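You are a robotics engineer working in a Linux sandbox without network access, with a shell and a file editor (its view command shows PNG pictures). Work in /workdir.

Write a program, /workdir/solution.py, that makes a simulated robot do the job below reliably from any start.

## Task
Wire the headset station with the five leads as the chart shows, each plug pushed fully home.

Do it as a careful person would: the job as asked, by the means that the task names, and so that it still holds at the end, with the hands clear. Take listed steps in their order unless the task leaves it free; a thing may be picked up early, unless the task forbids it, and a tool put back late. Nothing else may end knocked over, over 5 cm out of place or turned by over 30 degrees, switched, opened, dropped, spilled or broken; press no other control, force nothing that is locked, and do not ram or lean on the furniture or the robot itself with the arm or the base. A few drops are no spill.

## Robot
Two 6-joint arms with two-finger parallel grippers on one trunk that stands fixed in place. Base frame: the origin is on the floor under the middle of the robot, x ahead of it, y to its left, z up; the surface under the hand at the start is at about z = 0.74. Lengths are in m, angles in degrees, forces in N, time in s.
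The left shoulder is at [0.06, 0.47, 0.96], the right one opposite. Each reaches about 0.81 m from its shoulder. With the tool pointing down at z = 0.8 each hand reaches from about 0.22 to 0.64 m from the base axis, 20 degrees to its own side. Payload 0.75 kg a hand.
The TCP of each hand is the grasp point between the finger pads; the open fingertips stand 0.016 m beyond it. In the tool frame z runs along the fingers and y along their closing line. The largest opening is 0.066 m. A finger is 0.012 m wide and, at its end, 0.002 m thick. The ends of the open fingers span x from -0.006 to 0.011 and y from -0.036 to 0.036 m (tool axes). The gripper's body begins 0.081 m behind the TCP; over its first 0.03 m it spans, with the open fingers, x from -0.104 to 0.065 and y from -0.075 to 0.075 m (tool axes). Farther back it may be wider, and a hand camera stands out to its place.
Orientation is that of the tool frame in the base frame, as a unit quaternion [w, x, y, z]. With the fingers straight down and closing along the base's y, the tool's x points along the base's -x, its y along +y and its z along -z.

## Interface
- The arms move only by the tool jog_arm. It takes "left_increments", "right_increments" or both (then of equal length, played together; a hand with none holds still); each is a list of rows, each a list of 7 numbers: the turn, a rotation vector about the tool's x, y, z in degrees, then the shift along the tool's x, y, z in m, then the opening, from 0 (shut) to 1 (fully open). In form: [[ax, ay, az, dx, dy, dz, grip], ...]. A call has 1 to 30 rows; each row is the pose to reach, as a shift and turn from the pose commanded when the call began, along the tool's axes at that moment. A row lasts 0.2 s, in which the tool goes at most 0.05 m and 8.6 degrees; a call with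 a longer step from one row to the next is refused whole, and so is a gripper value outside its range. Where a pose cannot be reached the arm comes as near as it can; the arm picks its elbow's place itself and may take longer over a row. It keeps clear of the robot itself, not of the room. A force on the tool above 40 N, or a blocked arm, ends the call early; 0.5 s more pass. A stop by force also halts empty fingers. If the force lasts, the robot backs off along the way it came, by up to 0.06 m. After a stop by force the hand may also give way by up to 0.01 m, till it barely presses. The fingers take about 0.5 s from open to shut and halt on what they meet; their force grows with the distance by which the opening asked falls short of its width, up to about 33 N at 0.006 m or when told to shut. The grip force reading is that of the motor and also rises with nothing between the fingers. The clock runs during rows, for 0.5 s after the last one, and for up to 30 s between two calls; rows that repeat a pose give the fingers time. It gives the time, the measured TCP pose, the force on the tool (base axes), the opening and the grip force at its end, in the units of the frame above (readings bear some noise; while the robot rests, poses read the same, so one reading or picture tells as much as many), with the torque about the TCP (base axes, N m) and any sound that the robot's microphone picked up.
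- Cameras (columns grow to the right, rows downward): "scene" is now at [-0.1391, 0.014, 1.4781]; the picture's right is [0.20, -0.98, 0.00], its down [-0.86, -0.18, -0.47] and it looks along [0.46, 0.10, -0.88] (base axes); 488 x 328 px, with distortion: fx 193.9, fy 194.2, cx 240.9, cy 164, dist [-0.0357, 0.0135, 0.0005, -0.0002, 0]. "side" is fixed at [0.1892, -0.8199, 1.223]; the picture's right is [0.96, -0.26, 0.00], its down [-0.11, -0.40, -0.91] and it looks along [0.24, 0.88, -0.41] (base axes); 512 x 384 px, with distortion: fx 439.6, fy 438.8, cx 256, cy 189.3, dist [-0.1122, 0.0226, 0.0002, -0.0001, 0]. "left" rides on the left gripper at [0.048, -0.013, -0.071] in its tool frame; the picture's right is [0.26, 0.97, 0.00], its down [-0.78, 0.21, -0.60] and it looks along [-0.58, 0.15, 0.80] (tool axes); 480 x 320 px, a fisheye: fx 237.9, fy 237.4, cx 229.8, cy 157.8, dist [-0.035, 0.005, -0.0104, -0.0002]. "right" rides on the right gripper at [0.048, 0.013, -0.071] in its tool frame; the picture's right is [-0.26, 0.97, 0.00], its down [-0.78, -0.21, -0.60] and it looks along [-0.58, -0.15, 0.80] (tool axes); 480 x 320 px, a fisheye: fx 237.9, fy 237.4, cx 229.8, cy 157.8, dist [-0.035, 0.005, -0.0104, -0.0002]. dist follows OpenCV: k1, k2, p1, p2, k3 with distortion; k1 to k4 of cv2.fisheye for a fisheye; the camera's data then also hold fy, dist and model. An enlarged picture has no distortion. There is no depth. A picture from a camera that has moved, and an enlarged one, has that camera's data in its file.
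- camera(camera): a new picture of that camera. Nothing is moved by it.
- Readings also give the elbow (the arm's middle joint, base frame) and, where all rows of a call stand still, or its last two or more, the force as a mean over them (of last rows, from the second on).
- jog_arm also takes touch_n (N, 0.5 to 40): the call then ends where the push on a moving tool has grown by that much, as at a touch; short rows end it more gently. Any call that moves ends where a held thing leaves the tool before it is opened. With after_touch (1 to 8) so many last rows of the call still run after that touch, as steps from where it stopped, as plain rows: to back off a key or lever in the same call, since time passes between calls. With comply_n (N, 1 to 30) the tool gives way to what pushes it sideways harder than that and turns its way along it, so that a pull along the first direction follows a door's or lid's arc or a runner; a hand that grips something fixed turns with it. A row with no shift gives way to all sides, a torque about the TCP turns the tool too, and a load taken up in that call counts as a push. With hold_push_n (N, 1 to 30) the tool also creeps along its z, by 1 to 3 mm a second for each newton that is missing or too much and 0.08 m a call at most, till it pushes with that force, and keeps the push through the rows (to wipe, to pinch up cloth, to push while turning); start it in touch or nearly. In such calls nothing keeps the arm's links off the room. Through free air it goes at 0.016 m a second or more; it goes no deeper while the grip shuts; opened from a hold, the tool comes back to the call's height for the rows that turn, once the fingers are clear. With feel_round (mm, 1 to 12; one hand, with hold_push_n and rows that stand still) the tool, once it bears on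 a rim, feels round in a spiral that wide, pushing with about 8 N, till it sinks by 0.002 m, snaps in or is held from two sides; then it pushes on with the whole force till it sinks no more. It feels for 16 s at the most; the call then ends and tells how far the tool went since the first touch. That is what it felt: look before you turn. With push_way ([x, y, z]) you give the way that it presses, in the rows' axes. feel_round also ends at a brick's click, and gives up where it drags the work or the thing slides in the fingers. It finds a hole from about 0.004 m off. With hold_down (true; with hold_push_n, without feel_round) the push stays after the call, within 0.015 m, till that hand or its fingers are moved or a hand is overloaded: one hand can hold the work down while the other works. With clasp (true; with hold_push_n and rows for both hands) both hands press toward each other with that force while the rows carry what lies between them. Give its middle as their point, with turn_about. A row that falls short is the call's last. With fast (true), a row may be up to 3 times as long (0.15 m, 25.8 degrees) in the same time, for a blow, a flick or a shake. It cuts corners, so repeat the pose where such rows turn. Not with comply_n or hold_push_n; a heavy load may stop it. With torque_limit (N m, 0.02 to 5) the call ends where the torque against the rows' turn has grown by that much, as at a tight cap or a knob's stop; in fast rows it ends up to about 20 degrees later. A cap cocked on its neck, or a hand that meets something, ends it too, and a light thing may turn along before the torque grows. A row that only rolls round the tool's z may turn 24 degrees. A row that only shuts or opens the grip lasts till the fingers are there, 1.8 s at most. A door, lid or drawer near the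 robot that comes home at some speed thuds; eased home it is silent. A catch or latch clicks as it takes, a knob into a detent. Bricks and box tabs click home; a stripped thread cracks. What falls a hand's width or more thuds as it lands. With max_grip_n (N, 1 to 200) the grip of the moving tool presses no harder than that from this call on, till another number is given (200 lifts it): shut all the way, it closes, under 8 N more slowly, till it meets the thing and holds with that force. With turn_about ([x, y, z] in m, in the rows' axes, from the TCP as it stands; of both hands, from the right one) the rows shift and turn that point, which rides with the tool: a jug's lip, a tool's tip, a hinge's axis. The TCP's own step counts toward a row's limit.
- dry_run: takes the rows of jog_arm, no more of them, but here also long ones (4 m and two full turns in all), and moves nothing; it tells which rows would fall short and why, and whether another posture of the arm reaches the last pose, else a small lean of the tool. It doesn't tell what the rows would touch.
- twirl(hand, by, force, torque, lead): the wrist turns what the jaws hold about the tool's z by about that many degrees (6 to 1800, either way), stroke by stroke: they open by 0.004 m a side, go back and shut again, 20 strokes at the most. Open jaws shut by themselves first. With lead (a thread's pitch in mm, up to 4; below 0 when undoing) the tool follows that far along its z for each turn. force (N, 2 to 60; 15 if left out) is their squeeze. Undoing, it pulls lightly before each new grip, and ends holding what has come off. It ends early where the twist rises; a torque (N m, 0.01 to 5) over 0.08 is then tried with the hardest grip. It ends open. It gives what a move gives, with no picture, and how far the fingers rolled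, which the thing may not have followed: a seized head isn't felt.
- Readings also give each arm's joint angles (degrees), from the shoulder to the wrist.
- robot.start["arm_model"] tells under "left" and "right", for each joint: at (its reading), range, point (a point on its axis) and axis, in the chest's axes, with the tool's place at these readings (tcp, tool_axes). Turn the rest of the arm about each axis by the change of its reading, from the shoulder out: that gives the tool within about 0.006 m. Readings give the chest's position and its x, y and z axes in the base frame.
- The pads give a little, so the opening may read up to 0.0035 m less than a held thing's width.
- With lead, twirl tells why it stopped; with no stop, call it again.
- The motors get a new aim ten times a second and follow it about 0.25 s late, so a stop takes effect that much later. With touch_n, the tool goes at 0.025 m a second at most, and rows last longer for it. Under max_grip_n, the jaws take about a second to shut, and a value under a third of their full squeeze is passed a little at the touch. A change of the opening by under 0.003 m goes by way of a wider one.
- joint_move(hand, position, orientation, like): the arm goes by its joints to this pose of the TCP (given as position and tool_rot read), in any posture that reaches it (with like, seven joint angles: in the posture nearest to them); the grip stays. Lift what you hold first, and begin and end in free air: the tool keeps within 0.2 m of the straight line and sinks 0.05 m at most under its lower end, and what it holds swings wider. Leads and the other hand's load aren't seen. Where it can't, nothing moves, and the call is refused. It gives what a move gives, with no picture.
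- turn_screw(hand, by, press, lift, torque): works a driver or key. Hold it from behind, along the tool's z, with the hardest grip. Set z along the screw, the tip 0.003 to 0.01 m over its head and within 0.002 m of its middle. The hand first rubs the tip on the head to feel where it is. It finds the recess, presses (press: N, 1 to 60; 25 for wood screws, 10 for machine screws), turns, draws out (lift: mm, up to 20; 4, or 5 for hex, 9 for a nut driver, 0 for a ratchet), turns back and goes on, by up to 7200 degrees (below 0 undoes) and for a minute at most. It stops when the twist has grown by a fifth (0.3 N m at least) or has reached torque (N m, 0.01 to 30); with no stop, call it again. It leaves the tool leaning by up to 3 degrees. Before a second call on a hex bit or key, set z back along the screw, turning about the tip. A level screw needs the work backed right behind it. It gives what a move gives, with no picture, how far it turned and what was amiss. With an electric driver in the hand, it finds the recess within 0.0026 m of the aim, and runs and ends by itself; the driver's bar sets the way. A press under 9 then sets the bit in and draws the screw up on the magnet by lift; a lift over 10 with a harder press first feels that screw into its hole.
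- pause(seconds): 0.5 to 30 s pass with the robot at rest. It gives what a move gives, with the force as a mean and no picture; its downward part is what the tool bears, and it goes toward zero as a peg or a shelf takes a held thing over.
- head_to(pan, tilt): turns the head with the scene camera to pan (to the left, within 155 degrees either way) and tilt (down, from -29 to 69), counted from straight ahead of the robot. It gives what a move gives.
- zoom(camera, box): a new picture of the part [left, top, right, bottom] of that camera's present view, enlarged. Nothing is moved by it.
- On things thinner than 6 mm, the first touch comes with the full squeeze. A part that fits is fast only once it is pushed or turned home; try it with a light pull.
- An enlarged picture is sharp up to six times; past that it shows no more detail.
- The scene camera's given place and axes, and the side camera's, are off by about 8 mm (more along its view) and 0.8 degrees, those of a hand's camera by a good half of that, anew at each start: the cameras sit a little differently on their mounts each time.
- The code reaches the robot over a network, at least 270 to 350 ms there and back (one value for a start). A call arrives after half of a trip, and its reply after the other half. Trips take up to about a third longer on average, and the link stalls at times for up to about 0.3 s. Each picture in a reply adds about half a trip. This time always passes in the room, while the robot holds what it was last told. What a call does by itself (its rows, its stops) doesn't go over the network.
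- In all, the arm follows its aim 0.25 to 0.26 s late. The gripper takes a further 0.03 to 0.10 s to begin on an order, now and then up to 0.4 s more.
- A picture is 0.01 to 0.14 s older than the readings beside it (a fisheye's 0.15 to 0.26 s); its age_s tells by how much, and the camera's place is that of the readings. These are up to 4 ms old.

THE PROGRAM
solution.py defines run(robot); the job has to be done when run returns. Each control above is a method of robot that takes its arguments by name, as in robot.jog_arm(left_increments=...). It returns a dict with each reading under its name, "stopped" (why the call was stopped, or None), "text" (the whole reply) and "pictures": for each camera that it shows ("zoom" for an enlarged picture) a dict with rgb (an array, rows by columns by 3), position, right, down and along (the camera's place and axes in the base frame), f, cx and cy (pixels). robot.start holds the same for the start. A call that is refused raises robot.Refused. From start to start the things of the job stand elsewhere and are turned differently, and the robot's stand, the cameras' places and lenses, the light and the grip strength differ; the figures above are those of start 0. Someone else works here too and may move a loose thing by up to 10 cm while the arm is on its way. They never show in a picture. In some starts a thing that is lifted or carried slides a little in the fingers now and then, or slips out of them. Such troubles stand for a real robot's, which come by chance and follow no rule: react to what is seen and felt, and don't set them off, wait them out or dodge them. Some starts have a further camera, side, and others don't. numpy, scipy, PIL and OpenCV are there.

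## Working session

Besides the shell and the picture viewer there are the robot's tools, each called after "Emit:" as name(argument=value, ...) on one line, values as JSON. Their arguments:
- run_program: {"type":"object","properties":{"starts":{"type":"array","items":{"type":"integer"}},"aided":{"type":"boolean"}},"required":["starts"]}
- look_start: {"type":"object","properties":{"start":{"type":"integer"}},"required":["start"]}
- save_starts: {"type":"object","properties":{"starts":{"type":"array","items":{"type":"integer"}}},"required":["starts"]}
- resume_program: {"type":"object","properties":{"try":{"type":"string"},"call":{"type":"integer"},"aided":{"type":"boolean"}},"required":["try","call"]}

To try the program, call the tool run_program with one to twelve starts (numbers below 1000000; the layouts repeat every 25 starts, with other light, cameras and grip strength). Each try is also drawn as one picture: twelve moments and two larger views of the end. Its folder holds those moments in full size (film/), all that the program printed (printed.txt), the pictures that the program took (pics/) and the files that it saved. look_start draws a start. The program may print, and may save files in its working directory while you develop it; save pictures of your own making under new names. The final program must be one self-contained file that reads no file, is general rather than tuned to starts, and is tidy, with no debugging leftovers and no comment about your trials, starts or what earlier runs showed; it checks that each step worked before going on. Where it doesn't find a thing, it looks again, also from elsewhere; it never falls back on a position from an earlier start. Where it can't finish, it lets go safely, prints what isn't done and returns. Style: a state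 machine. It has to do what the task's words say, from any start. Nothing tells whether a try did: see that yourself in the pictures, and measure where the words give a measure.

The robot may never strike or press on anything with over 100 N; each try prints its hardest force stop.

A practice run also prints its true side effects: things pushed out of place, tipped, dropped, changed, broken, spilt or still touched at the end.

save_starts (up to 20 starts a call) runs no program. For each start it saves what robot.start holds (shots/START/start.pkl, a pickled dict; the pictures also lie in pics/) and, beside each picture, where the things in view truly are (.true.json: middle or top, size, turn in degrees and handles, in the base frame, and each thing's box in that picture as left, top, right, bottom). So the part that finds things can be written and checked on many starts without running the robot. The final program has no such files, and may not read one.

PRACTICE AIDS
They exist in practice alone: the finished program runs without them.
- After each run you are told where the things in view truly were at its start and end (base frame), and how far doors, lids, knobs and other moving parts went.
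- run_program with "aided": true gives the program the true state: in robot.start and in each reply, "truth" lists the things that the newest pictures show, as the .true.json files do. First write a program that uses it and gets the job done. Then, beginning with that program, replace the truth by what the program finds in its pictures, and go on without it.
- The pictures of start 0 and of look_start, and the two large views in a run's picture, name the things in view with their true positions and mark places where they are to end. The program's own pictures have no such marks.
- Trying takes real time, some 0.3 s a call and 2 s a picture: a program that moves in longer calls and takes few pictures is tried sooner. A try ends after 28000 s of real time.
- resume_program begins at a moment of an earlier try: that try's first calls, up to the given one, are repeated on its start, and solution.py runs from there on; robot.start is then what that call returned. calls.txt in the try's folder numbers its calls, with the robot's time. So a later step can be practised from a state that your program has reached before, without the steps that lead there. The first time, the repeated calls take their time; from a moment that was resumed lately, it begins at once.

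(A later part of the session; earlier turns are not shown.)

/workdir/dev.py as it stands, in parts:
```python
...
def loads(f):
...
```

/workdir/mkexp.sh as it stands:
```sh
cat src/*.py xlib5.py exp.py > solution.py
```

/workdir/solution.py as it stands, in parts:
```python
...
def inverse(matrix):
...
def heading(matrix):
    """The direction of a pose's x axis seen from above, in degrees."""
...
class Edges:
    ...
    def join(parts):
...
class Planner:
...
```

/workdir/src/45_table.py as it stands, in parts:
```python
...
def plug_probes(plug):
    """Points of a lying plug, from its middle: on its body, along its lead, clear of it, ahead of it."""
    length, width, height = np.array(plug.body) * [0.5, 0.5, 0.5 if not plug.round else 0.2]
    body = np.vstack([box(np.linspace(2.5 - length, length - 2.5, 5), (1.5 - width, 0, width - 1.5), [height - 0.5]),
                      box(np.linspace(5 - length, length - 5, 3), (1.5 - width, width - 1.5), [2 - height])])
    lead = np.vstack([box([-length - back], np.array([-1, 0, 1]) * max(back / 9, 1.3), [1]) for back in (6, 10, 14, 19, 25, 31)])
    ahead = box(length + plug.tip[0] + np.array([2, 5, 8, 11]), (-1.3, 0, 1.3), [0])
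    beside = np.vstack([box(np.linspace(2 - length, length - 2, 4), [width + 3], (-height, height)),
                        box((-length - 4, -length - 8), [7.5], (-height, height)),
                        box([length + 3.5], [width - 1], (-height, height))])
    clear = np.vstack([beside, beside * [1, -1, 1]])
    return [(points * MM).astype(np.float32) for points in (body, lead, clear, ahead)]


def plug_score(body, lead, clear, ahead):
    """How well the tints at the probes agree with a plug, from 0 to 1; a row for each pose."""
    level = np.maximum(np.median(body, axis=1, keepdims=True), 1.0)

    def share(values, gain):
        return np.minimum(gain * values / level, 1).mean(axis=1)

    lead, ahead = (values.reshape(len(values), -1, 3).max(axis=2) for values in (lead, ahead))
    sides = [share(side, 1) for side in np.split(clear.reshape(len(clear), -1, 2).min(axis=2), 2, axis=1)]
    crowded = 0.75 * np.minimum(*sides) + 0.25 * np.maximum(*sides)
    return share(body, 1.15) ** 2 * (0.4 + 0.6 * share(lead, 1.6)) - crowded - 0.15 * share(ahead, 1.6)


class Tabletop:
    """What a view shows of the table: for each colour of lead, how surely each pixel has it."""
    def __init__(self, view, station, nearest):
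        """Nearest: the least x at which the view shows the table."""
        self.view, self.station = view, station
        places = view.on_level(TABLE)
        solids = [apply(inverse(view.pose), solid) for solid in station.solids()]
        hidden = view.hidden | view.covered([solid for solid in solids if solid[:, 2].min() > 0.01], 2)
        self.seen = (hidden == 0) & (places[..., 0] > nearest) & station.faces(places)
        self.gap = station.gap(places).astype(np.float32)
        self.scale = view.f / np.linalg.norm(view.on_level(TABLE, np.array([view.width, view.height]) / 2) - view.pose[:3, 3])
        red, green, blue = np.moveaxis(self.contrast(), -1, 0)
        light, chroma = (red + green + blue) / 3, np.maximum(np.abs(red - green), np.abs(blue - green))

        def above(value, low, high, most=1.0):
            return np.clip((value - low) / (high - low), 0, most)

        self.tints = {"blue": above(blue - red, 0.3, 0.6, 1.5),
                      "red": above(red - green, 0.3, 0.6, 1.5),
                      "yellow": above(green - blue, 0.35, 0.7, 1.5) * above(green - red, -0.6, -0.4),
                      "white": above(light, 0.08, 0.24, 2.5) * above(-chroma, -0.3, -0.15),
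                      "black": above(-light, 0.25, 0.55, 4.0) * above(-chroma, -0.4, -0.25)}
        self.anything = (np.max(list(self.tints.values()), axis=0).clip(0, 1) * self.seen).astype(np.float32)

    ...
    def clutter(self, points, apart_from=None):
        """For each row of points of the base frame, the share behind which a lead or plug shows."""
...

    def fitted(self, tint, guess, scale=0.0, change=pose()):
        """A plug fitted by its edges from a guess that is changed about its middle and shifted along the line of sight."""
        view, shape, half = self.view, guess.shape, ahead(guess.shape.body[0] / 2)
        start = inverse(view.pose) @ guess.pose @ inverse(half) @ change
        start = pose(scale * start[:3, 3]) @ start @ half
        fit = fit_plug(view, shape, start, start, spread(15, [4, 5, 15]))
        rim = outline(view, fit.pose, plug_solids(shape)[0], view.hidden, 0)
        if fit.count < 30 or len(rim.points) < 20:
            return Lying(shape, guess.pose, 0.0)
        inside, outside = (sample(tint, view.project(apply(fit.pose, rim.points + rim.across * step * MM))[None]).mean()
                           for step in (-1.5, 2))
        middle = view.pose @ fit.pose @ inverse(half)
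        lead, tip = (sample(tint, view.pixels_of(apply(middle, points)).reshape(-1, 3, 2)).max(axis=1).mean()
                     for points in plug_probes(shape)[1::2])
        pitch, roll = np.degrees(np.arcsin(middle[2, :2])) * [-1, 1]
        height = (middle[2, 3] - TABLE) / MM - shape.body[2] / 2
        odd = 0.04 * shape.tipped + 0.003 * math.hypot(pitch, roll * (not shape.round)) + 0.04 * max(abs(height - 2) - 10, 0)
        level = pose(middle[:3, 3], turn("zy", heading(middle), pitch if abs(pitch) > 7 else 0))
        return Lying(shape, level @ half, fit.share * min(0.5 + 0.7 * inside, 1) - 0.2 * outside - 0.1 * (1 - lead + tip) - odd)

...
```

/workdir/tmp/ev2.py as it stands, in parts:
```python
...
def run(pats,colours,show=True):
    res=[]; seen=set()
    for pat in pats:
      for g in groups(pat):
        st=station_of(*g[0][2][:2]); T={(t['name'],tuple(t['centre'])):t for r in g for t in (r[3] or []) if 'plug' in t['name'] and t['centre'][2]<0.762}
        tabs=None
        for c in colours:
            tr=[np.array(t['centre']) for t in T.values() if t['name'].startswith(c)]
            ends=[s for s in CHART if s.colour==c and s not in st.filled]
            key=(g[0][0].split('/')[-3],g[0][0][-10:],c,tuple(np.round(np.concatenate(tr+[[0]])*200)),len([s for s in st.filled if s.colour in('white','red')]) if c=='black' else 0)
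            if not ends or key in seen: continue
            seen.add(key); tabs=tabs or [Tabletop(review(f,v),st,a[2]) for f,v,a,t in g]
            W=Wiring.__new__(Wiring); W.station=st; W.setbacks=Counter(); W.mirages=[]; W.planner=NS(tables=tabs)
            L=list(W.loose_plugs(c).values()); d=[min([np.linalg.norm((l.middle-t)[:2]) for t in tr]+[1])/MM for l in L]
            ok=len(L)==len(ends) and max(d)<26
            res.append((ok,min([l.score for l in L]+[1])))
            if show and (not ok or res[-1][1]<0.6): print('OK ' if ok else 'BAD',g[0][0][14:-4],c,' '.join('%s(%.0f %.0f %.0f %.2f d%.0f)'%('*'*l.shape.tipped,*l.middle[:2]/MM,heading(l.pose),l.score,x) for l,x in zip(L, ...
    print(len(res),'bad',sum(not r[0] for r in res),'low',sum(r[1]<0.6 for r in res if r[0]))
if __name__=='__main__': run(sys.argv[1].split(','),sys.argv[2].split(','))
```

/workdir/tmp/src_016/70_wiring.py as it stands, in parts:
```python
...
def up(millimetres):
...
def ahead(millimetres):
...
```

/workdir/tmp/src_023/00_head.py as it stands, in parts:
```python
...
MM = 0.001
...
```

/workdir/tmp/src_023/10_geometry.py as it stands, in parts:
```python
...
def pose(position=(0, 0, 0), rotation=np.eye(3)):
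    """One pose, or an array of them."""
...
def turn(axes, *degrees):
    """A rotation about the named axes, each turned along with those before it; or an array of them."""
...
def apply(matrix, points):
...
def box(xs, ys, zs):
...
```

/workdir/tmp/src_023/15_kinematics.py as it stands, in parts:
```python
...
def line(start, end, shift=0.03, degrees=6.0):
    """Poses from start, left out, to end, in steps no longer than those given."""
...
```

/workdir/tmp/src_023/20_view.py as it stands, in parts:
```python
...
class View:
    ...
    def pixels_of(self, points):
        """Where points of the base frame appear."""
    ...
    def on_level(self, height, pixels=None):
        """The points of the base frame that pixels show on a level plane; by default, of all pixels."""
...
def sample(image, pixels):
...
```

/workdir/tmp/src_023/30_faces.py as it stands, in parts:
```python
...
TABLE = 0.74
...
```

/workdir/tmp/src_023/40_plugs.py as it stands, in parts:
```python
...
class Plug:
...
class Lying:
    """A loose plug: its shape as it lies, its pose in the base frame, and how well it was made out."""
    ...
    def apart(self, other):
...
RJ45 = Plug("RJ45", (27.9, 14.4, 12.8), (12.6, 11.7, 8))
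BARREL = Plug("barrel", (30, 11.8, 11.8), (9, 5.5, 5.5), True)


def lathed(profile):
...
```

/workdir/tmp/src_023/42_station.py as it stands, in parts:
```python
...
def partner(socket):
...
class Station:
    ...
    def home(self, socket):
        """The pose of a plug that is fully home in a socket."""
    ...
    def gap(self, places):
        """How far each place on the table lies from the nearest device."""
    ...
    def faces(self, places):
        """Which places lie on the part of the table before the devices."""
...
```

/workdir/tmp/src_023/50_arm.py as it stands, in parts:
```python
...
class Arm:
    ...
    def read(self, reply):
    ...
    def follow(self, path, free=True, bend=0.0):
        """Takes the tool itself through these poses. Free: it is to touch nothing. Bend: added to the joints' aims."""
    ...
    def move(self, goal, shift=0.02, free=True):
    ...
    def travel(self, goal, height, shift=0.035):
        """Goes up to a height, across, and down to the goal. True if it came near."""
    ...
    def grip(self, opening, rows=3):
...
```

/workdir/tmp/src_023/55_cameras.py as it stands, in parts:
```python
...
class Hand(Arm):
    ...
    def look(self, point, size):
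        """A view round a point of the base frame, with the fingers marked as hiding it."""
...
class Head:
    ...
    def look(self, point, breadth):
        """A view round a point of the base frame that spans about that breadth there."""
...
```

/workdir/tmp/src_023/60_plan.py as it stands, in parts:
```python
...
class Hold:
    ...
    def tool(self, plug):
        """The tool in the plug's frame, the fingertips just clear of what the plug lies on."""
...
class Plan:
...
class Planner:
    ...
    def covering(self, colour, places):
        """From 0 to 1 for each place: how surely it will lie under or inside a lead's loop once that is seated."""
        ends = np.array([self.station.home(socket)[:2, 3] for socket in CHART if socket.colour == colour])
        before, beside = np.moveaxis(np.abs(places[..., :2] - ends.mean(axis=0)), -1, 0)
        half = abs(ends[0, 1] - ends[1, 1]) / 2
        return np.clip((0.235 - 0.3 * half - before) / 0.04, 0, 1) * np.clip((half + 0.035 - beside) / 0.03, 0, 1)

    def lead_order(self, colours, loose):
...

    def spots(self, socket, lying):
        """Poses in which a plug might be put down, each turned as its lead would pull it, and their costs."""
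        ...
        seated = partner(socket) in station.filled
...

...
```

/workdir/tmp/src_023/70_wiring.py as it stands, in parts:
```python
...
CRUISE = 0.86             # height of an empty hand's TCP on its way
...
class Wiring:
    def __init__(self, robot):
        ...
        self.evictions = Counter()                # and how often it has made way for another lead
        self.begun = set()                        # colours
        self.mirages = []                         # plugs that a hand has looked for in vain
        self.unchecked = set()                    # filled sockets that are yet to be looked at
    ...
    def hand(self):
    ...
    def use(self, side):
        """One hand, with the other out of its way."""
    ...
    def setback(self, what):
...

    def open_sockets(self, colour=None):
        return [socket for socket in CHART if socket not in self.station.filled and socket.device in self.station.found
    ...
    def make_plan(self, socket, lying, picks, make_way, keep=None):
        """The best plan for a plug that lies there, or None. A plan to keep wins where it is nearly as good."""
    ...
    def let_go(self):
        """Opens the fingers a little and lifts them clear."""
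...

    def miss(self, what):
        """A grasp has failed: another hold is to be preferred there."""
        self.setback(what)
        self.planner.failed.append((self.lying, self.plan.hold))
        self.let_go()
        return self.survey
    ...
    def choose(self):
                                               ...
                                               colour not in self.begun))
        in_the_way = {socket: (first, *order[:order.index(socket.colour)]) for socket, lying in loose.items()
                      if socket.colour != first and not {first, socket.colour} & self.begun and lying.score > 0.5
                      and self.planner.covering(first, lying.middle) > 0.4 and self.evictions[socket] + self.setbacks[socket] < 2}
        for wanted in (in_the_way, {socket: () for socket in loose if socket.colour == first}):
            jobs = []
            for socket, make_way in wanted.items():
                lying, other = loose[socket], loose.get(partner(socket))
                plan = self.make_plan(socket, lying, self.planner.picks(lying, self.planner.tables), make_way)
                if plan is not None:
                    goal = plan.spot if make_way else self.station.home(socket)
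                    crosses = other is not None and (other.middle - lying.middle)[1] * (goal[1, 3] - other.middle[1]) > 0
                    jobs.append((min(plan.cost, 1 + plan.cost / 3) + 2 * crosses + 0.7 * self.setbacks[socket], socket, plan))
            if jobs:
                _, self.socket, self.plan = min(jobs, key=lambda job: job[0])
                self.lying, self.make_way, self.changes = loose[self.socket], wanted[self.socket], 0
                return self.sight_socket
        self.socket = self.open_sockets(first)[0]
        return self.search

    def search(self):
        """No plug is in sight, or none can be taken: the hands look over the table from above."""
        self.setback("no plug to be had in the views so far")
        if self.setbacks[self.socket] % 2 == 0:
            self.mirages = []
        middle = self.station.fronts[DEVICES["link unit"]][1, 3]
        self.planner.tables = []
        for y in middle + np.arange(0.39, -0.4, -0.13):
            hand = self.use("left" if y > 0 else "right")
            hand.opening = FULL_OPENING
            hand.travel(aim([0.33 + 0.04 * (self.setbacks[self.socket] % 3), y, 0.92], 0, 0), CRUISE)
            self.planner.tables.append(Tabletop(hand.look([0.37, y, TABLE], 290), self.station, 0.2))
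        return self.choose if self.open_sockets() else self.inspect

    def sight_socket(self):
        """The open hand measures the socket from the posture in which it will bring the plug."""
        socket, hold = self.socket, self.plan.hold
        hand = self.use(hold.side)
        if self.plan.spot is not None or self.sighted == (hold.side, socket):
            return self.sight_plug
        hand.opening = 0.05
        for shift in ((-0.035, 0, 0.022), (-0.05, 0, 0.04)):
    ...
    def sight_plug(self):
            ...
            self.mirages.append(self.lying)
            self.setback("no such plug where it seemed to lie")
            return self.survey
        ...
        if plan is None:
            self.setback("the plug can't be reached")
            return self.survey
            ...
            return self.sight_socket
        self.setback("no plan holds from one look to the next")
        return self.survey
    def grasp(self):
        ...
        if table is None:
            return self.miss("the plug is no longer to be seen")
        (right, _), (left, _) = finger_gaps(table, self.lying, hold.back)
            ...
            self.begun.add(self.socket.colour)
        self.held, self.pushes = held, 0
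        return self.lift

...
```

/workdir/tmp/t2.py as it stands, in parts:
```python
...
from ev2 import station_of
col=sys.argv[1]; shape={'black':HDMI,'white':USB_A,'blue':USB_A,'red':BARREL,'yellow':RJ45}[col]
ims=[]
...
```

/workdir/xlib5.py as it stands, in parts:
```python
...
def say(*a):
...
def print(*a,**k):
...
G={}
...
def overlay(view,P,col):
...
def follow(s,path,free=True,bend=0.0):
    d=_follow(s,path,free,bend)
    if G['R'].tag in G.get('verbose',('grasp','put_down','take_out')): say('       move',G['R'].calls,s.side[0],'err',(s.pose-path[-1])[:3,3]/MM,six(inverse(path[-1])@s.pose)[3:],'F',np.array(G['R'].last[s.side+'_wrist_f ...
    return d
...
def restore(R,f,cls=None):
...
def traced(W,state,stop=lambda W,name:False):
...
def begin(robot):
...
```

View /workdir/tmp/m1.png

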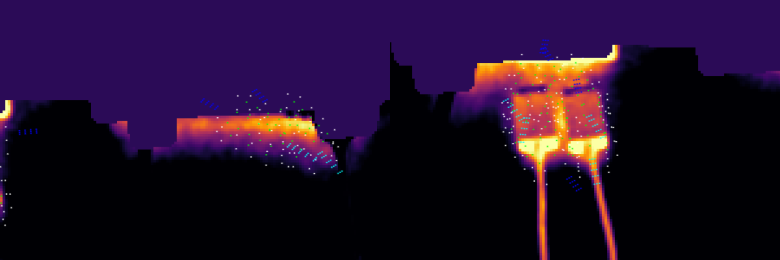

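```bash
cd /workdir && python3 tmp/t2.py white runs/023_start1/v/009_s_survey runs/023_start7/v/009_s_survey runs/021_start6/v/035_s_survey >/dev/null; sed -i "s/'white':USB_A/'white':USB_C/" tmp/t2.py tmp/t1.py; python3 tmp/t2.py white runs/023_start1/v/009_s_survey runs/023_start7/v/009_s_survey runs/021_start6/v/035_s_survey | sed 's/0000[0-9]*//g; s/9999[0-9]*/9/g' | cut -c1-230; cp tmp/m1.png tmp/m2.png; python3 tmp/t1.py black runs/021_start0/v/010_s_survey runs/023_start7/v/116_r_search runs/023_start7/v/115_l_search runs/023_start7/v/117_r_search; python3 -c "
import cv2; im=cv2.imread('/workdir/tmp/m1.png'); cv2.imwrite('/workdir/tmp/m1.png',cv2.resize(im,None,fx=0.65,fy=0.65,interpolation=cv2.INTER_AREA))"
```

```text
runs/023_start1/v/009_s_survey seeds [(506, 120), (494, 124), (506, 169), (439, 79)]
   [502.   121.59] -12 0.92 body [2.2, 2.09, 2.2, 2.2, 2.2, 2.29, 2.2, 2.2, 2.2, 2.09, 2.0, 1.79, 2.09, 2.0, 1.5, 1.79, 2.0, 2.0, 2.29, 2.0, 2.09] 
      lead [1.91 1.27 1.16 1.02 0.98 1.25] clear [0. 0. 0. 0. 0. 0. 0. 0. 0. 0. 0. 0. 0. 0.] ahead [0. 0. 0. 0.]
   [510.01 167.23] -12 0.63 body [1.1, 2.09, 1.79, 1.29, 2.29, 2.2, 1.39, 2.2, 2.2, 1.39, 2.2, 2.2, 1.29, 2.0, 1.7, 0.0, 1.6, 0.1, 2.29, 0.1, 2.29] 
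      lead [1.28 1.11 1.26 1.09 0.89 0.45] clear [0. 0. 0. 0. 0. 0. 0. 0. 0. 0. 0. 0. 0. 0.] ahead [0. 0. 0. 0.]
   [437.29  66.63] 90 0.60 body [0.69, 2.4, 1.2, 0.69, 2.4, 1.2, 0.69, 2.4, 1.2, 0.69, 2.4, 1.2, 0.69, 2.4, 1.2, 2.4, 0.0, 2.4, 0.0, 2.4, 0.0] 
      lead [2.43 2.43 2.43 2.43 2.42 2.42] clear [0. 0. 0. 0. 0. 0. 0. 0. 0. 0. 0. 0. 0. 0.] ahead [0. 0. 0. 0.]
runs/023_start7/v/009_s_survey seeds [(482, -72), (472, -63), (493, -22), (505, -29), (501, 304)]
   [476.43 -67.56] -30 0.90 body [2.0, 2.0, 2.29, 2.0, 2.09, 2.09, 2.0, 2.0, 1.89, 2.0, 2.0, 1.89, 2.09, 2.0, 1.79, 1.39, 1.89, 2.0, 2.2, 1.89, 2.09] 
      lead [1.63 1.   0.8  1.03 1.19 1.28] clear [0.   0.   0.   0.   0.   0.   0.   0.   0.   0.   0.   0.   0.   0.04] ahead [0. 0. 0. 0.]
   [497.   -25.25] -30 0.64 body [1.39, 2.09, 1.29, 1.7, 2.2, 1.29, 1.7, 2.2, 1.2, 1.79, 2.2, 1.1, 1.39, 1.89, 0.6, 0.0, 1.89, 0.2, 2.2, 0.2, 2.2] 
      lead [1.34 0.78 1.24 1.47 1.45 1.12] clear [0. 0. 0. 0. 0. 0. 0. 0. 0. 0. 0. 0. 0. 0.] ahead [0. 0. 0. 0.]
runs/021_start6/v/035_s_survey seeds [(449, 75), (430, 102), (415, 99), (428, 68), (300, 16), (286, 16), (526, 451)]
   [445.15  72.62] 18 0.97 body [2.4, 2.5, 2.4, 2.4, 2.4, 2.5, 2.4, 2.5, 2.5, 2.5, 2.4, 2.5, 2.4, 2.5, 2.5, 2.4, 2.29, 2.4, 2.5, 2.5, 2.5] 
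      lead [2.42 2.33 2.25 2.03 2.25 1.93] clear [0.   0.26 0.08 0.18 0.   0.   0.35 0.   0.   0.   0.   0.   0.   0.29] ahead [0.38 0.   0.   0.  ]
   [293.58   3.88] 90 0.84 body [1.89, 2.5, 2.2, 1.89, 2.5, 2.2, 1.89, 2.5, 2.2, 1.89, 2.5, 2.2, 1.89, 2.5, 2.2, 2.5, 1.7, 2.5, 1.7, 2.5, 1.7] 
      lead [2.5 2.5 2.5 2.5 2.5 2.5] clear [0.   0.   0.   0.03 0.73 0.73 0.   0.   0.   0.   0.   0.81 0.81 0.  ] ahead [0. 0. 0. 0.]
   [423.22 100.63] 12 0.84 body [1.6, 2.29, 2.4, 1.7, 2.5, 2.5, 1.89, 2.4, 2.4, 1.89, 2.4, 2.29, 1.0, 2.0, 1.0, 1.2, 2.29, 1.89, 2.5, 2.0, 2.4] 
      lead [2.48 2.15 2.25 2.19 2.13 1.93] clear [0. 0. 0. 0. 0. 0. 0. 0. 0. 0. 0. 0. 0. 0.] ahead [0. 0. 0. 0.]
```

View /workdir/tmp/m2.png

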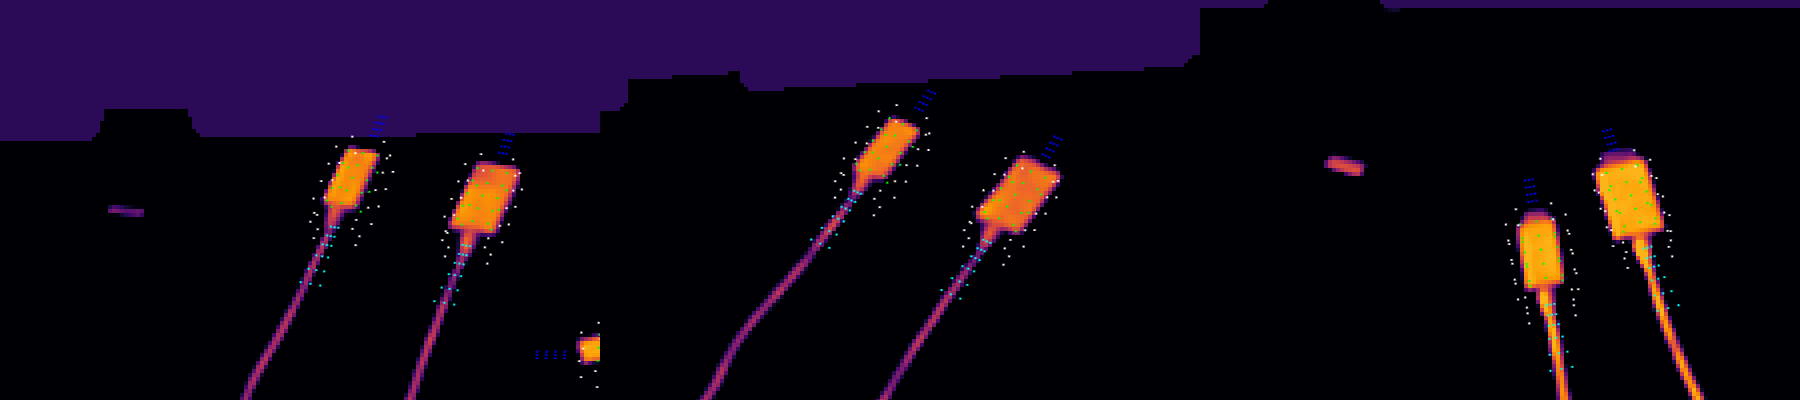

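View /workdir/tmp/m1.png

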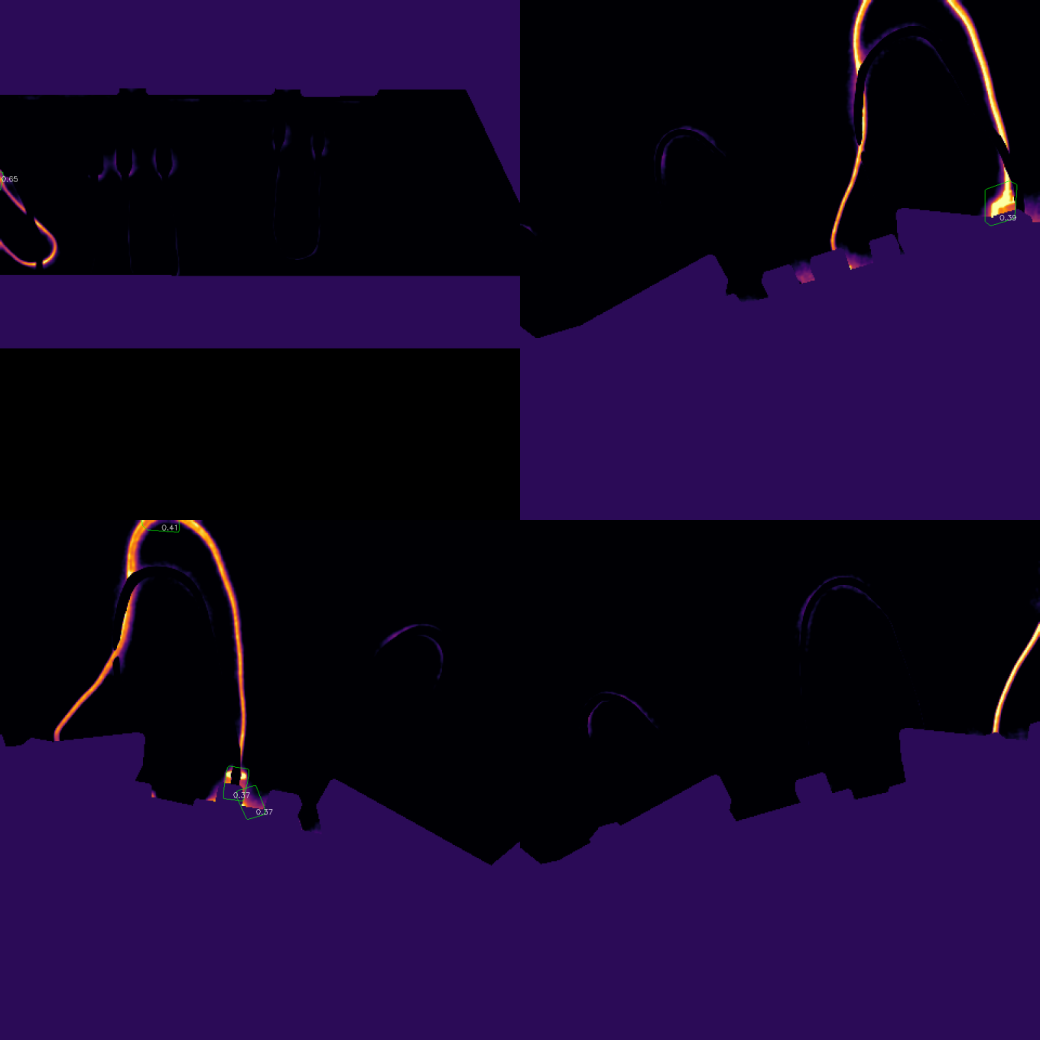

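```bash
cd /workdir && python3 - <<'E'
p='src/45_table.py'; s=open(p).read()
s=s.replace('''        self.seen = (hidden == 0) & (places[..., 0] > nearest) & station.faces(places)
''','''        self.seen = (hidden == 0) & (places[..., 0] > nearest) & station.faces(places)
        self.seen[[0, -1]] = self.seen[:, [0, -1]] = False
''')
s=s.replace("box(np.linspace(5 - length, length - 5, 3), (1.5 - width, width - 1.5), [2 - height])","box((7 - length, length - 7), (2 - width, width - 2), [3 - height])")
s=s.replace("share(body, 1.15) ** 2","share(body, 1.4) ** 2")
open(p,'w').write(s)
p='tmp/ev2.py'; s=open(p).read()
s=s.replace("ok=len(L)==len(ends) and max(d)<26","""ok=len(L)==len(ends) and max(d)<26
            if ok and c=='white':
                TT=[t for t in T.values() if t['name'].startswith(c)]
                ok=all((min(TT,key=lambda t:np.linalg.norm((l.middle-t['centre'])[:2]))['size'][0]>0.016)==(l.shape.name=='USB-A') for l in L)""")
open(p,'w').write(s)
E
python3 - <<'E'
import sys; sys.path.insert(0,'/workdir')
from dev import *
for name,v,a,t in loads('/workdir/runs/023_start1/v/009_s_survey.pkl'): print([x for x in t if 'white' in x['name']]); break
E
```

```text
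[{'name': 'white lead', 'centre': [0.409, 0.163, 0.743], 'corners': [[0.343, 0.165, 0.742], [0.48, 0.12, 0.745], [0.492, 0.166, 0.744], [0.35, 0.197, 0.742]], 'top_z': 0.745}, {'name': 'white plug', 'centre': [0.511, 0.162, 0.744], 'size': [0.014, 0.009, 0.044], 'yaw': -104.0, 'tilt': 90, 'foot_top_z': [0.74, 0.749]}, {'name': 'white plug', 'centre': [0.503, 0.114, 0.745], 'size': [0.018, 0.01, 0.05], 'yaw': -104.0, 'tilt': 90, 'foot_top_z': [0.74, 0.749]}]
```

```bash
cd /workdir && (python3 tmp/ev2.py '023*,021*' white > tmp/o1.txt 2>&1 &  python3 tmp/ev2.py '023*,021*' black,yellow > tmp/o2.txt 2>&1; wait); cat tmp/o1.txt tmp/o2.txt
```

```text
BAD 021_start3/v/113_s_survey white (481 407 0 0.70 d1000) true []
BAD 021_start3/v/140_l_search white *(473 400 0 0.44 d1000) true []
BAD 021_start5/v/186_s_survey white (477 357 0 0.71 d1000) true []
BAD 021_start5/v/197_l_search white (479 378 0 0.70 d1000) true []
OK  021_start6/v/084_s_survey white (414 146 -72 0.59 d5) true [(416, 150)]
BAD 021_start6/v/140_s_survey white (530 408 12 0.65 d1000) true []
BAD 021_start6/v/148_l_search white (533 410 6 0.46 d1000) true []
27 bad 6 low 1
BAD 023_start2/v/042_s_survey black (413 45 6 0.72 d11) *(354 33 -90 0.63 d68) true [(423, 50), (422, 26)]
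OK  023_start2/v/091_l_search black *(508 232 -6 0.56 d9) (519 207 -6 0.71 d19) true [(497, 249), (508, 223)]
BAD 023_start7/v/111_s_survey black (510 121 30 0.71 d30) true [(510, 91)]
BAD 023_start7/v/113_l_search black *(507 117 24 0.52 d26) true [(510, 91)]
68 bad 3 low 1
```

```bash
cd /workdir && python3 - <<'E'
p='src/40_plugs.py'; s=open(p).read()
s=s.replace('''BARREL = Plug("barrel", (30, 11.8, 11.8), (9, 5.5, 5.5), True)
''','''BARREL = Plug("barrel", (30, 11.8, 11.8), (9, 5.5, 5.5), True)
STRETCH = Plug("stretch of a lead", (20, 4.4, 4.4), (2, 4, 4), True)
''')
open(p,'w').write(s)

p='src/45_table.py'; s=open(p).read()
s=s.replace('''    def fitted(self, tint, guess''','''    def stretches(self, colour):
        """Pieces of a lead that run toward the devices; those score best that have nothing beside them."""
        strands = self.strands(colour).clip(0, 1)
        v, u = np.nonzero(strands > 0.8)
        if len(u) == 0:
            return []
        places = self.view.on_level(TABLE + 3 * MM, np.stack([u, v], axis=1)[::len(u) // 1500 + 1])
        poses = pose(places[:, None], turn("z", np.arange(-60, 61, 8))).reshape(-1, 4, 4)
        along = np.arange(-12, 13, 3)
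        scores = sample(strands, self.view.pixels_of(apply(poses, box(along, (-1, 0, 1), [0]) * MM))).mean(axis=1)
        scores -= 2 * self.clutter(apply(poses, box(along, (-12, -9, -6, 6, 9, 12), [0]) * MM))
        found = []
        while scores.max() > 0.3:
            middle = poses[scores.argmax()]
            found.append(Lying(STRETCH, middle @ ahead(STRETCH.body[0] / 2), float(scores.max())))
            scores[np.linalg.norm((poses - middle)[:, :3, 3], axis=1) < 10 * MM] = 0
        return found

    def fitted(self, tint, guess''')
open(p,'w').write(s)

p='src/60_plan.py'; s=open(p).read()
s=s.replace('''        return np.clip((0.235 - 0.3 * half - before) / 0.04, 0, 1) * np.clip((half + 0.035 - beside) / 0.03, 0, 1)
''','''        margin = np.interp(before, (0.06, 0.1), (0.05, 0.035))
        return np.clip((0.235 - 0.3 * half - before) / 0.04, 0, 1) * np.clip((half + margin - beside) / 0.03, 0, 1)
''')
s=s.replace('''    def spots(self, socket, lying):''','''    def tugging(self, socket, lying):
        """A stretch of a lead by which its loose plug can be drawn into the open, and the hold for it; or None."""
        def cost(stretch):
            place = stretch.middle
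            if partner(socket) in self.station.filled:
                astray = -min(np.linalg.norm(place - self.station.home(partner(socket))[:3, 3]), 0.2)
            else:
                astray = 0 if lying is None else stretch.apart(lying)
            tried = sum(other.apart(stretch) < 20 * MM for other, _ in self.failed)
            return 20 * astray + 30 * abs(self.station.gap(place) - 0.09) + 0.5 * tried - 2 * stretch.score

        stretches = [stretch for table in self.tables for stretch in table.stretches(socket.colour)
                     if stretch.middle[0] > 0.36 and self.station.gap(stretch.middle) > 0.06]
        for stretch in sorted(stretches, key=cost)[:4]:
            picks = {hold: cost for hold, cost in self.picks(stretch, self.tables).items() if hold.back == 0.55}
            if picks:
                return stretch, min(picks, key=picks.get)
        return None

    def spots(self, socket, lying):''')
open(p,'w').write(s)

p='src/70_wiring.py'; s=open(p).read()
s=s.replace('''        self.begun = set()                        # colours
''','''        self.tugs = Counter()                     # and how often it was drawn out by its lead
        self.begun = set()                        # colours
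''')
old=s[s.index("        in_the_way = {socket: (first"):s.index("    def search(self):")]
new='''        in_the_way = {socket: (first, *order[:order.index(socket.colour)]) for socket, lying in loose.items()
                      if socket.colour != first and lying.score > 0.5 and self.planner.covering(first, lying.middle) > 0.4
                      and self.evictions[socket] < 3 and self.setbacks[socket] < 5}
        wanted = in_the_way or dict.fromkeys(self.open_sockets(first), ())
        plans = {socket: self.make_plan(socket, loose[socket], self.planner.picks(loose[socket], self.planner.tables), make_way)
                 for socket, make_way in wanted.items() if socket in loose}

        def trouble(socket):
            plan, other = plans.get(socket), loose.get(partner(socket))
            if plan is None:
                return math.inf
            goal = plan.spot if wanted[socket] else self.station.home(socket)
            crosses = other is not None and (other.middle - loose[socket].middle)[1] * (goal[1, 3] - other.middle[1]) > 0
            return min(plan.cost, 1 + plan.cost / 3) + 2 * crosses + 0.7 * self.setbacks[socket]

        socket = self.socket = min(wanted, key=trouble)
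        self.lying, self.plan, self.make_way, self.changes = loose.get(socket), plans.get(socket), wanted[socket], 0
        if self.setbacks[socket] + (self.plan is None) >= 2 + 3 * self.tugs[socket]:
            return self.tug
        return self.search if self.plan is None else self.sight_socket

    def tug(self):
        """A plug that can't be had is drawn into the open by its lead."""
        self.tugs[self.socket] += 1
        found = self.planner.tugging(self.socket, self.lying)
        if found is None:
            return self.choose
        thought, hold = found
        hand, self.plan = self.use(hold.side), Plan(0, hold, None)
        self.planner.failed.append(found)
        hand.opening = 0.05
        for height, size in ((70, 240), (27, 170)):
            hand.travel(up(height) @ thought.pose @ hold.tool(STRETCH), 0)
            seen = Tabletop(hand.look(thought.middle, size), self.station, 0.2).stretches(self.socket.colour)
            if not seen:
                return self.survey
            thought = max(seen, key=lambda stretch: stretch.score - 30 * stretch.apart(thought))
        hand.opening = 0.018
        hand.move(up(10) @ thought.pose @ hold.tool(STRETCH), 0.006)
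        hand.move(up(-5) @ thought.pose @ hold.tool(STRETCH), 0.003, False)
        hand.grip(0, 5)
        if 1.5 * MM < hand.width < 7 * MM:
            raised = up(5) @ hand.pose
            hand.follow(line(hand.pose, raised, 0.003) + line(raised, pose(-0.07 * thought.pose[:3, 0]) @ raised, 0.008), False)
            self.mirages = []
        self.let_go()
        return self.survey

'''
s=s.replace(old,new)
s=s.replace("hand.travel(up(height) @ thought.pose @ hold.tool(STRETCH), 0)","hand.travel(up(height) @ thought.pose @ hold.tool(STRETCH), CRUISE if height > 50 else 0)")
open(p,'w').write(s)
E
grep -n "survey\|search" runs/023_start7/out.txt | tail -12;  grep -n "survey\|search" runs/023_start2/out.txt | tail -12
```

```text
269:[235 t604 r1034] survey 
274:[238 t610 r1046] search 
294:[265 t681 r1160] survey 
324:[292 t745 r1272] survey 
353:[321 t816 r1382] survey 
372:[337 t860 r1438] survey 
400:[366 t933 r1516] survey 
404:[369 t938 r1522] search 
413:[386 t978 r1556] survey 
417:[389 t985 r1563] search 
426:[407 t1028 r1599] survey 
430:[411 t1038 r1609] search 
280:[234 t619 r1081] survey 
309:[259 t683 r1200] survey 
341:[291 t763 r1343] survey 
358:[303 t797 r1390] survey 
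367:[308 t810 r1403] survey 
376:[313 t826 r1418] survey 
381:[316 t833 r1426] search 
391:[334 t875 r1462] survey 
410:[351 t928 r1511] survey 
438:[376 t988 r1573] survey 
467:[402 t1055 r1642] survey 
475:[407 t1068 r1656] survey 
```

```bash
cd /workdir && python3 - <<'E'
p='src/70_wiring.py'; s=open(p).read()
s=s.replace('''        self.tugs = Counter()                     # and how often it was drawn out by its lead
''','''        self.misses = Counter()                   # and how often in a row it could not be found or taken
''')
s=s.replace('''        if self.setbacks[socket] + (self.plan is None) >= 2 + 3 * self.tugs[socket]:
''','''        if self.misses[socket] >= (1 if self.plan is None else 3):
''')
s=s.replace('''        self.tugs[self.socket] += 1
''','''        self.setback("the plug is to be drawn out by its lead")
        self.misses[self.socket] = 0
''')
s=s.replace('''    def open_sockets(self, colour=None):''','''    def miss(self, what):
        self.setback(what)
        self.misses[self.socket] += 1

    def open_sockets(self, colour=None):''')
s=s.replace('''    def miss(self, what):
        """A grasp has failed: another hold is to be preferred there."""
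        self.setback(what)
''','''    def fumble(self, what):
        """A grasp has failed: another hold is to be preferred there."""
        self.miss(what)
''')
s=s.replace("return self.miss(","return self.fumble(")
for w in ("no plug to be had in the views so far","no such plug where it seemed to lie","the plug can't be reached","no plan holds from one look to the next"):
    s=s.replace('self.setback("%s")'%w,'self.miss("%s")'%w)
s=s.replace('''        self.held, self.pushes = held, 0
        return self.lift''','''        self.held, self.pushes, self.misses[self.socket] = held, 0, 0
        return self.lift''')
open(p,'w').write(s)
s=open('xlib5.py').read()
s=s.replace("('grasp','put_down','take_out')","('grasp','put_down','take_out','tug')")
s+='''
_str=Tabletop.stretches
def stretches(s,colour):
    r=_str(s,colour); say('     stretches',len(r),' '.join('(%.0f %.0f %.0f %.2f)'%(*l.middle[:2]/MM,heading(l.pose),l.score) for l in r[:6]))
    if s is G['table']:
        for l in r: overlay(s.view,apply(inverse(s.view.pose)@l.pose,box(range(-20,1,2),[0],[0])*MM),(0,int(255*l.score),255))
    return r
Tabletop.stretches=stretches
_tg=Planner.tugging
def tugging(s,socket,lying):
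    r=_tg(s,socket,lying); say('     tugging',None if r is None else (r[0].middle/MM,heading(r[0].pose),r[1])); return r
Planner.tugging=tugging
'''
open('xlib5.py','w').write(s)
E
cat > exp.py <<'E'
def run(robot):
    W,state=restore(begin(robot),'/workdir/runs/023_start7/s/366.pkl'); W.setbacks.clear(); W.mirages=[]
    traced(W,state,lambda W,n:n=='survey' and sum(W.setbacks.values())>=8)
E
sh mkexp.sh; python3 -c "import ast;ast.parse(open('/workdir/solution.py').read())"; sed -n 395,403p runs/023_start7/out.txt | cut -c1-200
```

```text
       tip 361 [ 1.9 -0.3  0.2] F [-2.8 -2.7 -2.8]
       tip 362 [ 3.3 -0.6  0. ] F [-6.1 -3.6  0.8]
   >> 363 jog_arm None ['heard: snap']
       tip 363 [ 8.6 -1.3 -0.1] F [-1.9  6.9 -1.9]
[363 t927 r1512] release 
[366 t933 r1516] survey 
[369 t938 r1519] choose 
     loose black HDMI(516 -280 -102 0.62)
     order ('black',)
```

Emit:
resume_program(try="023_start7", call=366, aided=true)

```text
start 7: the program ran to its end; ended at 1206 s after 101 calls; force stops 0; side effects: none; picture: runs/024_start7/film.png
truly, at the start (base frame, m): white lead middle [0.403, -0.004, 0.743]; white plug middle [0.499, -0.035, 0.744], turned -121.0 degrees; white plug middle [0.48, -0.079, 0.745], turned -123.0 degrees; red lead middle [0.409, -0.367, 0.743]; red plug middle [0.496, -0.307, 0.746], turned -69.0 degrees; red plug middle [0.513, -0.352, 0.746], turned -69.0 degrees; black lead middle [0.375, 0.101, 0.743]; black plug middle [0.491, 0.123, 0.745], turned -87.0 degrees; black plug middle [0.493, 0.081, 0.745], turned -91.0 degrees; blue lead middle [0.397, 0.226, 0.743]; blue plug middle [0.484, 0.286, 0.745], turned -68.0 degrees; blue plug middle [0.502, 0.241, 0.745], turned -68.0 degrees; yellow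 lead middle [0.369, -0.202, 0.743]; yellow plug middle [0.472, -0.185, 0.746], turned -94.0 degrees; yellow plug middle [0.469, -0.233, 0.746], turned -94.0 degrees
truly, at the end (base frame, m): white lead middle [0.42, 0.199, 0.755]; white plug middle [0.518, 0.254, 0.768], turned -87.0 degrees; white plug middle [0.518, 0.142, 0.768], turned -93.0 degrees; red lead middle [0.425, 0.018, 0.757]; red plug middle [0.52, 0.089, 0.767], turned -89.0 degrees; red plug middle [0.52, -0.01, 0.768], turned -89.0 degrees; black lead middle [0.429, -0.127, 0.761]; black plug middle [0.518, -0.259, 0.769], turned -91.0 degrees; black plug middle [0.518, -0.06, 0.769], turned -90.0 degrees; blue lead middle [0.418, -0.157, 0.756]; blue plug middle [0.518, -0.11, 0.769], turned -90.0 degrees; blue plug middle [0.518, -0.208, 0.768], turned -90.0 degrees; yellow lead middle [0.423, -0.371, 0.755]; yellow plug middle [0.522, -0.312, 0.768], turned -90.0 degrees; yellow plug middle [0.522, -0.43, 0.768], turned -90.0 degrees
black lead, mini computer VIDEO: no such plug where it seemed to lie
black lead, mini computer VIDEO: the plug is no longer to be seen
black lead, mini computer VIDEO: no such plug where it seemed to lie
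black lead, mini computer VIDEO: the plug is to be drawn out by its lead
```

```bash
cd /workdir && cat runs/024_start7/out.txt | cut -c1-220 | head -90; ls runs/024_start7/v | grep -i "tug\|sight_plug\|grasp" | grep jpg
```

```text
[366 t933 r0] survey 
[369 t938 r3] choose 
     loose black HDMI(510 121 30 0.68)
     order ('black',)
[369 t938 r7] sight_socket black lead, mini computer VIDEO Hold(side='left', tilt=27, back=1.65) cost 3.14 spot [375. -85.] lying [524.  129.1 745.6] 30
[369 t938 r7] sight_plug 
     lying 113 NO HDMI 0.68 [524.  129.1 745.6   0.    0.   30. ] true black plug d[-0.2 29.9  0.6] yaw 28 tilt 90 | HDMI:0.47>0.40
!! black lead, mini computer VIDEO: no such plug where it seemed to lie
[371 t948 r14] survey 
[374 t955 r18] choose 
     loose black HDMI(512 86 -12 0.60)
     order ('black',)
[374 t955 r22] sight_socket black lead, mini computer VIDEO Hold(side='left', tilt=24, back=1.65) cost 3.41 spot [375. -85.] lying [527.6  82.4 745.6] -12
[374 t955 r22] sight_plug 
     lying 116 OK HDMI 0.52 [528.7  98.  747.3   0.    0.    6. ] true black plug d[2.4 5.3 2.3] yaw 4 tilt 90 | HDMI:0.45>0.52
[376 t966 r29] grasp black lead, mini computer VIDEO Hold(side='left', tilt=27, back=0.55) cost 1.32 spot [345. -85.] lying [528.7  98.  747.3] 6
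       move 377 l err [ 0.7  0.6 -3.1] [-0.1  0.1  0.1] F [ 2.1 -0.2 -1.1] w 46.5
     lying 117 NO HDMI 0.52 [528.7  98.  747.3   0.    0.    6. ] true black plug d[2.4 5.3 2.3] yaw 4 tilt 90 | HDMI:0.53>0.46
!! black lead, mini computer VIDEO: the plug is no longer to be seen
       move 380 l err [ 0.6  1.1 -1.5] [-0.3 -0.1 -0.3] F [ 4.4 -2.6 -1.7] w 55.5
[380 t980 r35] survey 
[383 t984 r38] choose 
     loose black HDMI(514 84 -18 0.62)
     order ('black',)
[383 t984 r41] sight_socket black lead, mini computer VIDEO Hold(side='left', tilt=15, back=1.65) cost 3.32 spot [345. -85.] lying [529.2  78.8 745.6] -18
[383 t984 r41] sight_plug 
     lying 120 NO HDMI 0.62 [529.2  78.8 745.6   0.    0.  -18. ] true black plug d[ 3.6 -7.1  0.6] yaw -20 tilt 90 | HDMI:0.51>0.37
!! black lead, mini computer VIDEO: no such plug where it seemed to lie
[385 t994 r47] survey 
[388 t1000 r51] choose 
     loose black HDMI(502 -46 -6 0.56)
     order ('black',)
[388 t1000 r54] tug 
!! black lead, mini computer VIDEO: the plug is to be drawn out by its lead
     stretches 29 (348 63 36 0.98) (470 -42 -28 0.98) (376 78 20 0.98) (397 84 12 0.98) (414 89 20 0.97) (387 81 20 0.96)
     stretches 14 (474 -44 -28 0.97) (464 -38 -28 0.93) (450 -30 -36 0.91) (335 8 -36 0.89) (485 -48 -20 0.87) (440 -23 -36 0.85)
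     tugging (array([425.3,  92.6, 743. ]), 20.0, Hold(side='left', tilt=21, back=0.55))
       move 389 l err [-0.8  0.7 -0.2] [-0.  -0.  -0.2] F [-6.1  6.3 -1.8] w 49.5
     stretches 10 (398 85 20 1.00) (407 89 20 1.00) (418 93 28 0.95) (427 98 20 0.78) (388 81 20 0.73) (436 102 20 0.63)
       move 391 l err [-0.9  0.1 -1.6] [0.  0.3 0.1] F [-1.1  1.9 -1.8] w 49.5
     stretches 10 (383 78 28 1.00) (394 84 20 1.00) (405 89 20 1.00) (415 93 28 0.95) (424 97 20 0.76) (434 101 20 0.62)
       move 393 l err [ 0.1 -0.1 -0.4] [ 0.1 -0.1  0.1] F [ 2.9 -3.5 -0.5] w 17.5
       move 394 l err [ 1.  -1.1  2.6] [-0.  -0.2  0.3] F [ 6.7 -7.9  5. ] w 18.2
       move 396 l err [-0.6  0.7 -1.1] [-0.1  0.1 -0.2] F [ 1.3 -2.2 -1.1] w 2.0
       move 398 l err [ 0.2 -1.9  0. ] [ 0.2  0.2 -0.2] F [ 3.8 -4.7 -1.4] w 11.0
[398 t1029 r73] survey 
[401 t1034 r76] choose 
     loose black HDMI(459 124 30 0.93)
     order ('black',)
[401 t1034 r82] sight_socket black lead, mini computer VIDEO Hold(side='left', tilt=21, back=0.55) cost 1.37 spot [330.  80.] lying [473.1 131.9 745.6] 30
[401 t1034 r82] sight_plug 
     lying 127 OK HDMI 0.80 [484.  131.9 743.2   0.    0.   34.5] true black plug d[ 4.5  8.6 -1.8] yaw 5 tilt 90 | HDMI:0.94>0.80
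[403 t1046 r90] grasp black lead, mini computer VIDEO Hold(side='left', tilt=21, back=0.55) cost 1.51 spot [330.  80.] lying [484.  131.9 743.2] 34
       move 404 l err [-0.9  1.1 -0.6] [-0.5  0.   0.2] F [-5.8  5.5 -1.4] w 46.5
     lying 128 OK HDMI 0.75 [481.8 139.2 740.2   0.    0.   35.6] true black plug d[ 2.5 15.6 -4.8] yaw 7 tilt 90 | HDMI:0.80>0.75
     gaps [[15.5, 0.02], [15.5, 0.0]]
       move 406 l err [ 0.3 -2.5  0.4] [ 0.4  0.2 -0. ] F [ 1.3 -1.4 -1. ] w 30.5
       move 407 l err [ 0.4 -1.   3.3] [ 0.3 -0.2  0.1] F [-0.6  0.4  3. ] w 31.0
       move 408 l err [ 0.8 -1.4  3.4] [ 0.4  0.1 -0.2] F [-6.1  5.5  0.5] w 30.5
[409 t1062 r102] lift 
[410 t1065 r105] put_down 
       move 411 l err [0.2 1.1 0.9] [ 0.  -0.1 -0.2] F [-3.4  8.3 -0.6] w 20.0
       move 412 l err [-0.3 -1.2 -0.9] [0.2 0.  0. ] F [-0.3 -2.  -0.9] w 20.0
       move 414 l err [ 0.2 -2.   2. ] [ 0.4  0.3 -0.1] F [-2.6  6.7 -2.1] w 29.0
[414 t1076 r115] survey 
[417 t1082 r118] choose 
     loose black HDMI(322 183 90 0.89)
     order ('black',)
[417 t1082 r124] sight_socket black lead, mini computer VIDEO Hold(side='right', tilt=42, back=0.75) cost 1.92 spot None lying [322.4 198.8 745.6] 90
     face 131 mini computer VIDEO 1.00 469 d [-6.4  2.2  0.4 -1.3  0.  -0.1] sg [0.6 0.1 0.2 0.3 1.3 1.1] at [ 535.  -250.   771.5   -1.3   -0.     4.7]
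[419 t1094 r128] sight_plug 
     lying 132 OK HDMI 0.76 [333.9 208.  748.8   0.    0.   92. ] true black plug d[ 3.5 14.6  3.8] yaw 3 tilt 90 | HDMI:0.71>0.76
[421 t1101 r135] grasp black lead, mini computer VIDEO Hold(side='right', tilt=45, back=0.55) cost 2.66 spot None lying [333.9 208.  748.8] 92
       move 422 r err [-1.1  0.2  0.3] [-0.   0.1 -0.3] F [ 0.9  2.4 -1.2] w 47.0
     lying 133 OK HDMI 0.67 [329.3 202.9 750.7   0.    0.   92.4] true black plug d[-1.   9.5  5.7] yaw 3 tilt 90 | HDMI:0.76>0.67
     gaps [[15.5, 0.0], [15.5, 0.04]]
       move 424 r err [-0.1 -0.8  0.3] [-0.1  0.1  0.3] F [-3.5 -7.  -0.6] w 31.0
       move 425 r err [0.4 0.2 3.2] [ 0.3 -0.1 -0.1] F [-1.1 -3.2 -0.2] w 30.7
       move 426 r err [0.5 0.1 3.2] [ 0.3  0.1 -0.1] F [ -8.3 -13.7   1.7] w 30.7
[427 t1118 r144] lift 
[428 t1122 r147] carry 
[430 t1131 r156] align 
     face 134 mini computer VIDEO 0.94 330 d [-0.6  0.1  0.1 -0.  -0.  -0. ] sg [0.9 0.2 0.2 0.5 3.4 3.5] at [ 534.4 -249.3  771.6   -0.    -0.     4.7]
     held 134 HDMI 0.90 70 d [-2.3 -0.   3.6 -0.9 -6.1  0.1] sg [0.5 0.2 0.3 1.  1.1 1.2] OK
     face 135 mini computer VIDEO 1.00 337 d [ 0.6 -1.3 -0.   0.2 -0.  -0.1] sg [0.6 0.1 0.1 0.4 1.9 2.1] at [ 535.1 -250.5  771.6    0.2   -0.     4.7]
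[434 t1137 r165] push 
       tip 435 [-0.3  0.2  2.7] F [ 2.9  2.8 -0.7]
       tip 437 [-2.2 -1.5  1.6] F [-0.6 -1.8 -1.6]
       tip 438 [ 3.4 -1.2  0.4] F [ 2.   2.1 -2.8]
       tip 439 [ 4.6 -1.1  0.2] F [-2.6 -1.   0.1]
113_l_sight_plug.jpg
113_l_sight_plug_o.jpg
116_l_sight_plug.jpg
116_l_sight_plug_o.jpg
117_l_grasp.jpg
117_l_grasp_o.jpg
120_l_sight_plug.jpg
120_l_sight_plug_o.jpg
123_l_tug.jpg
123_l_tug_o.jpg
124_l_tug.jpg
124_l_tug_o.jpg
127_l_sight_plug.jpg
127_l_sight_plug_o.jpg
128_l_grasp.jpg
128_l_grasp_o.jpg
132_r_sight_plug.jpg
132_r_sight_plug_o.jpg
133_r_grasp.jpg
133_r_grasp_o.jpg
```

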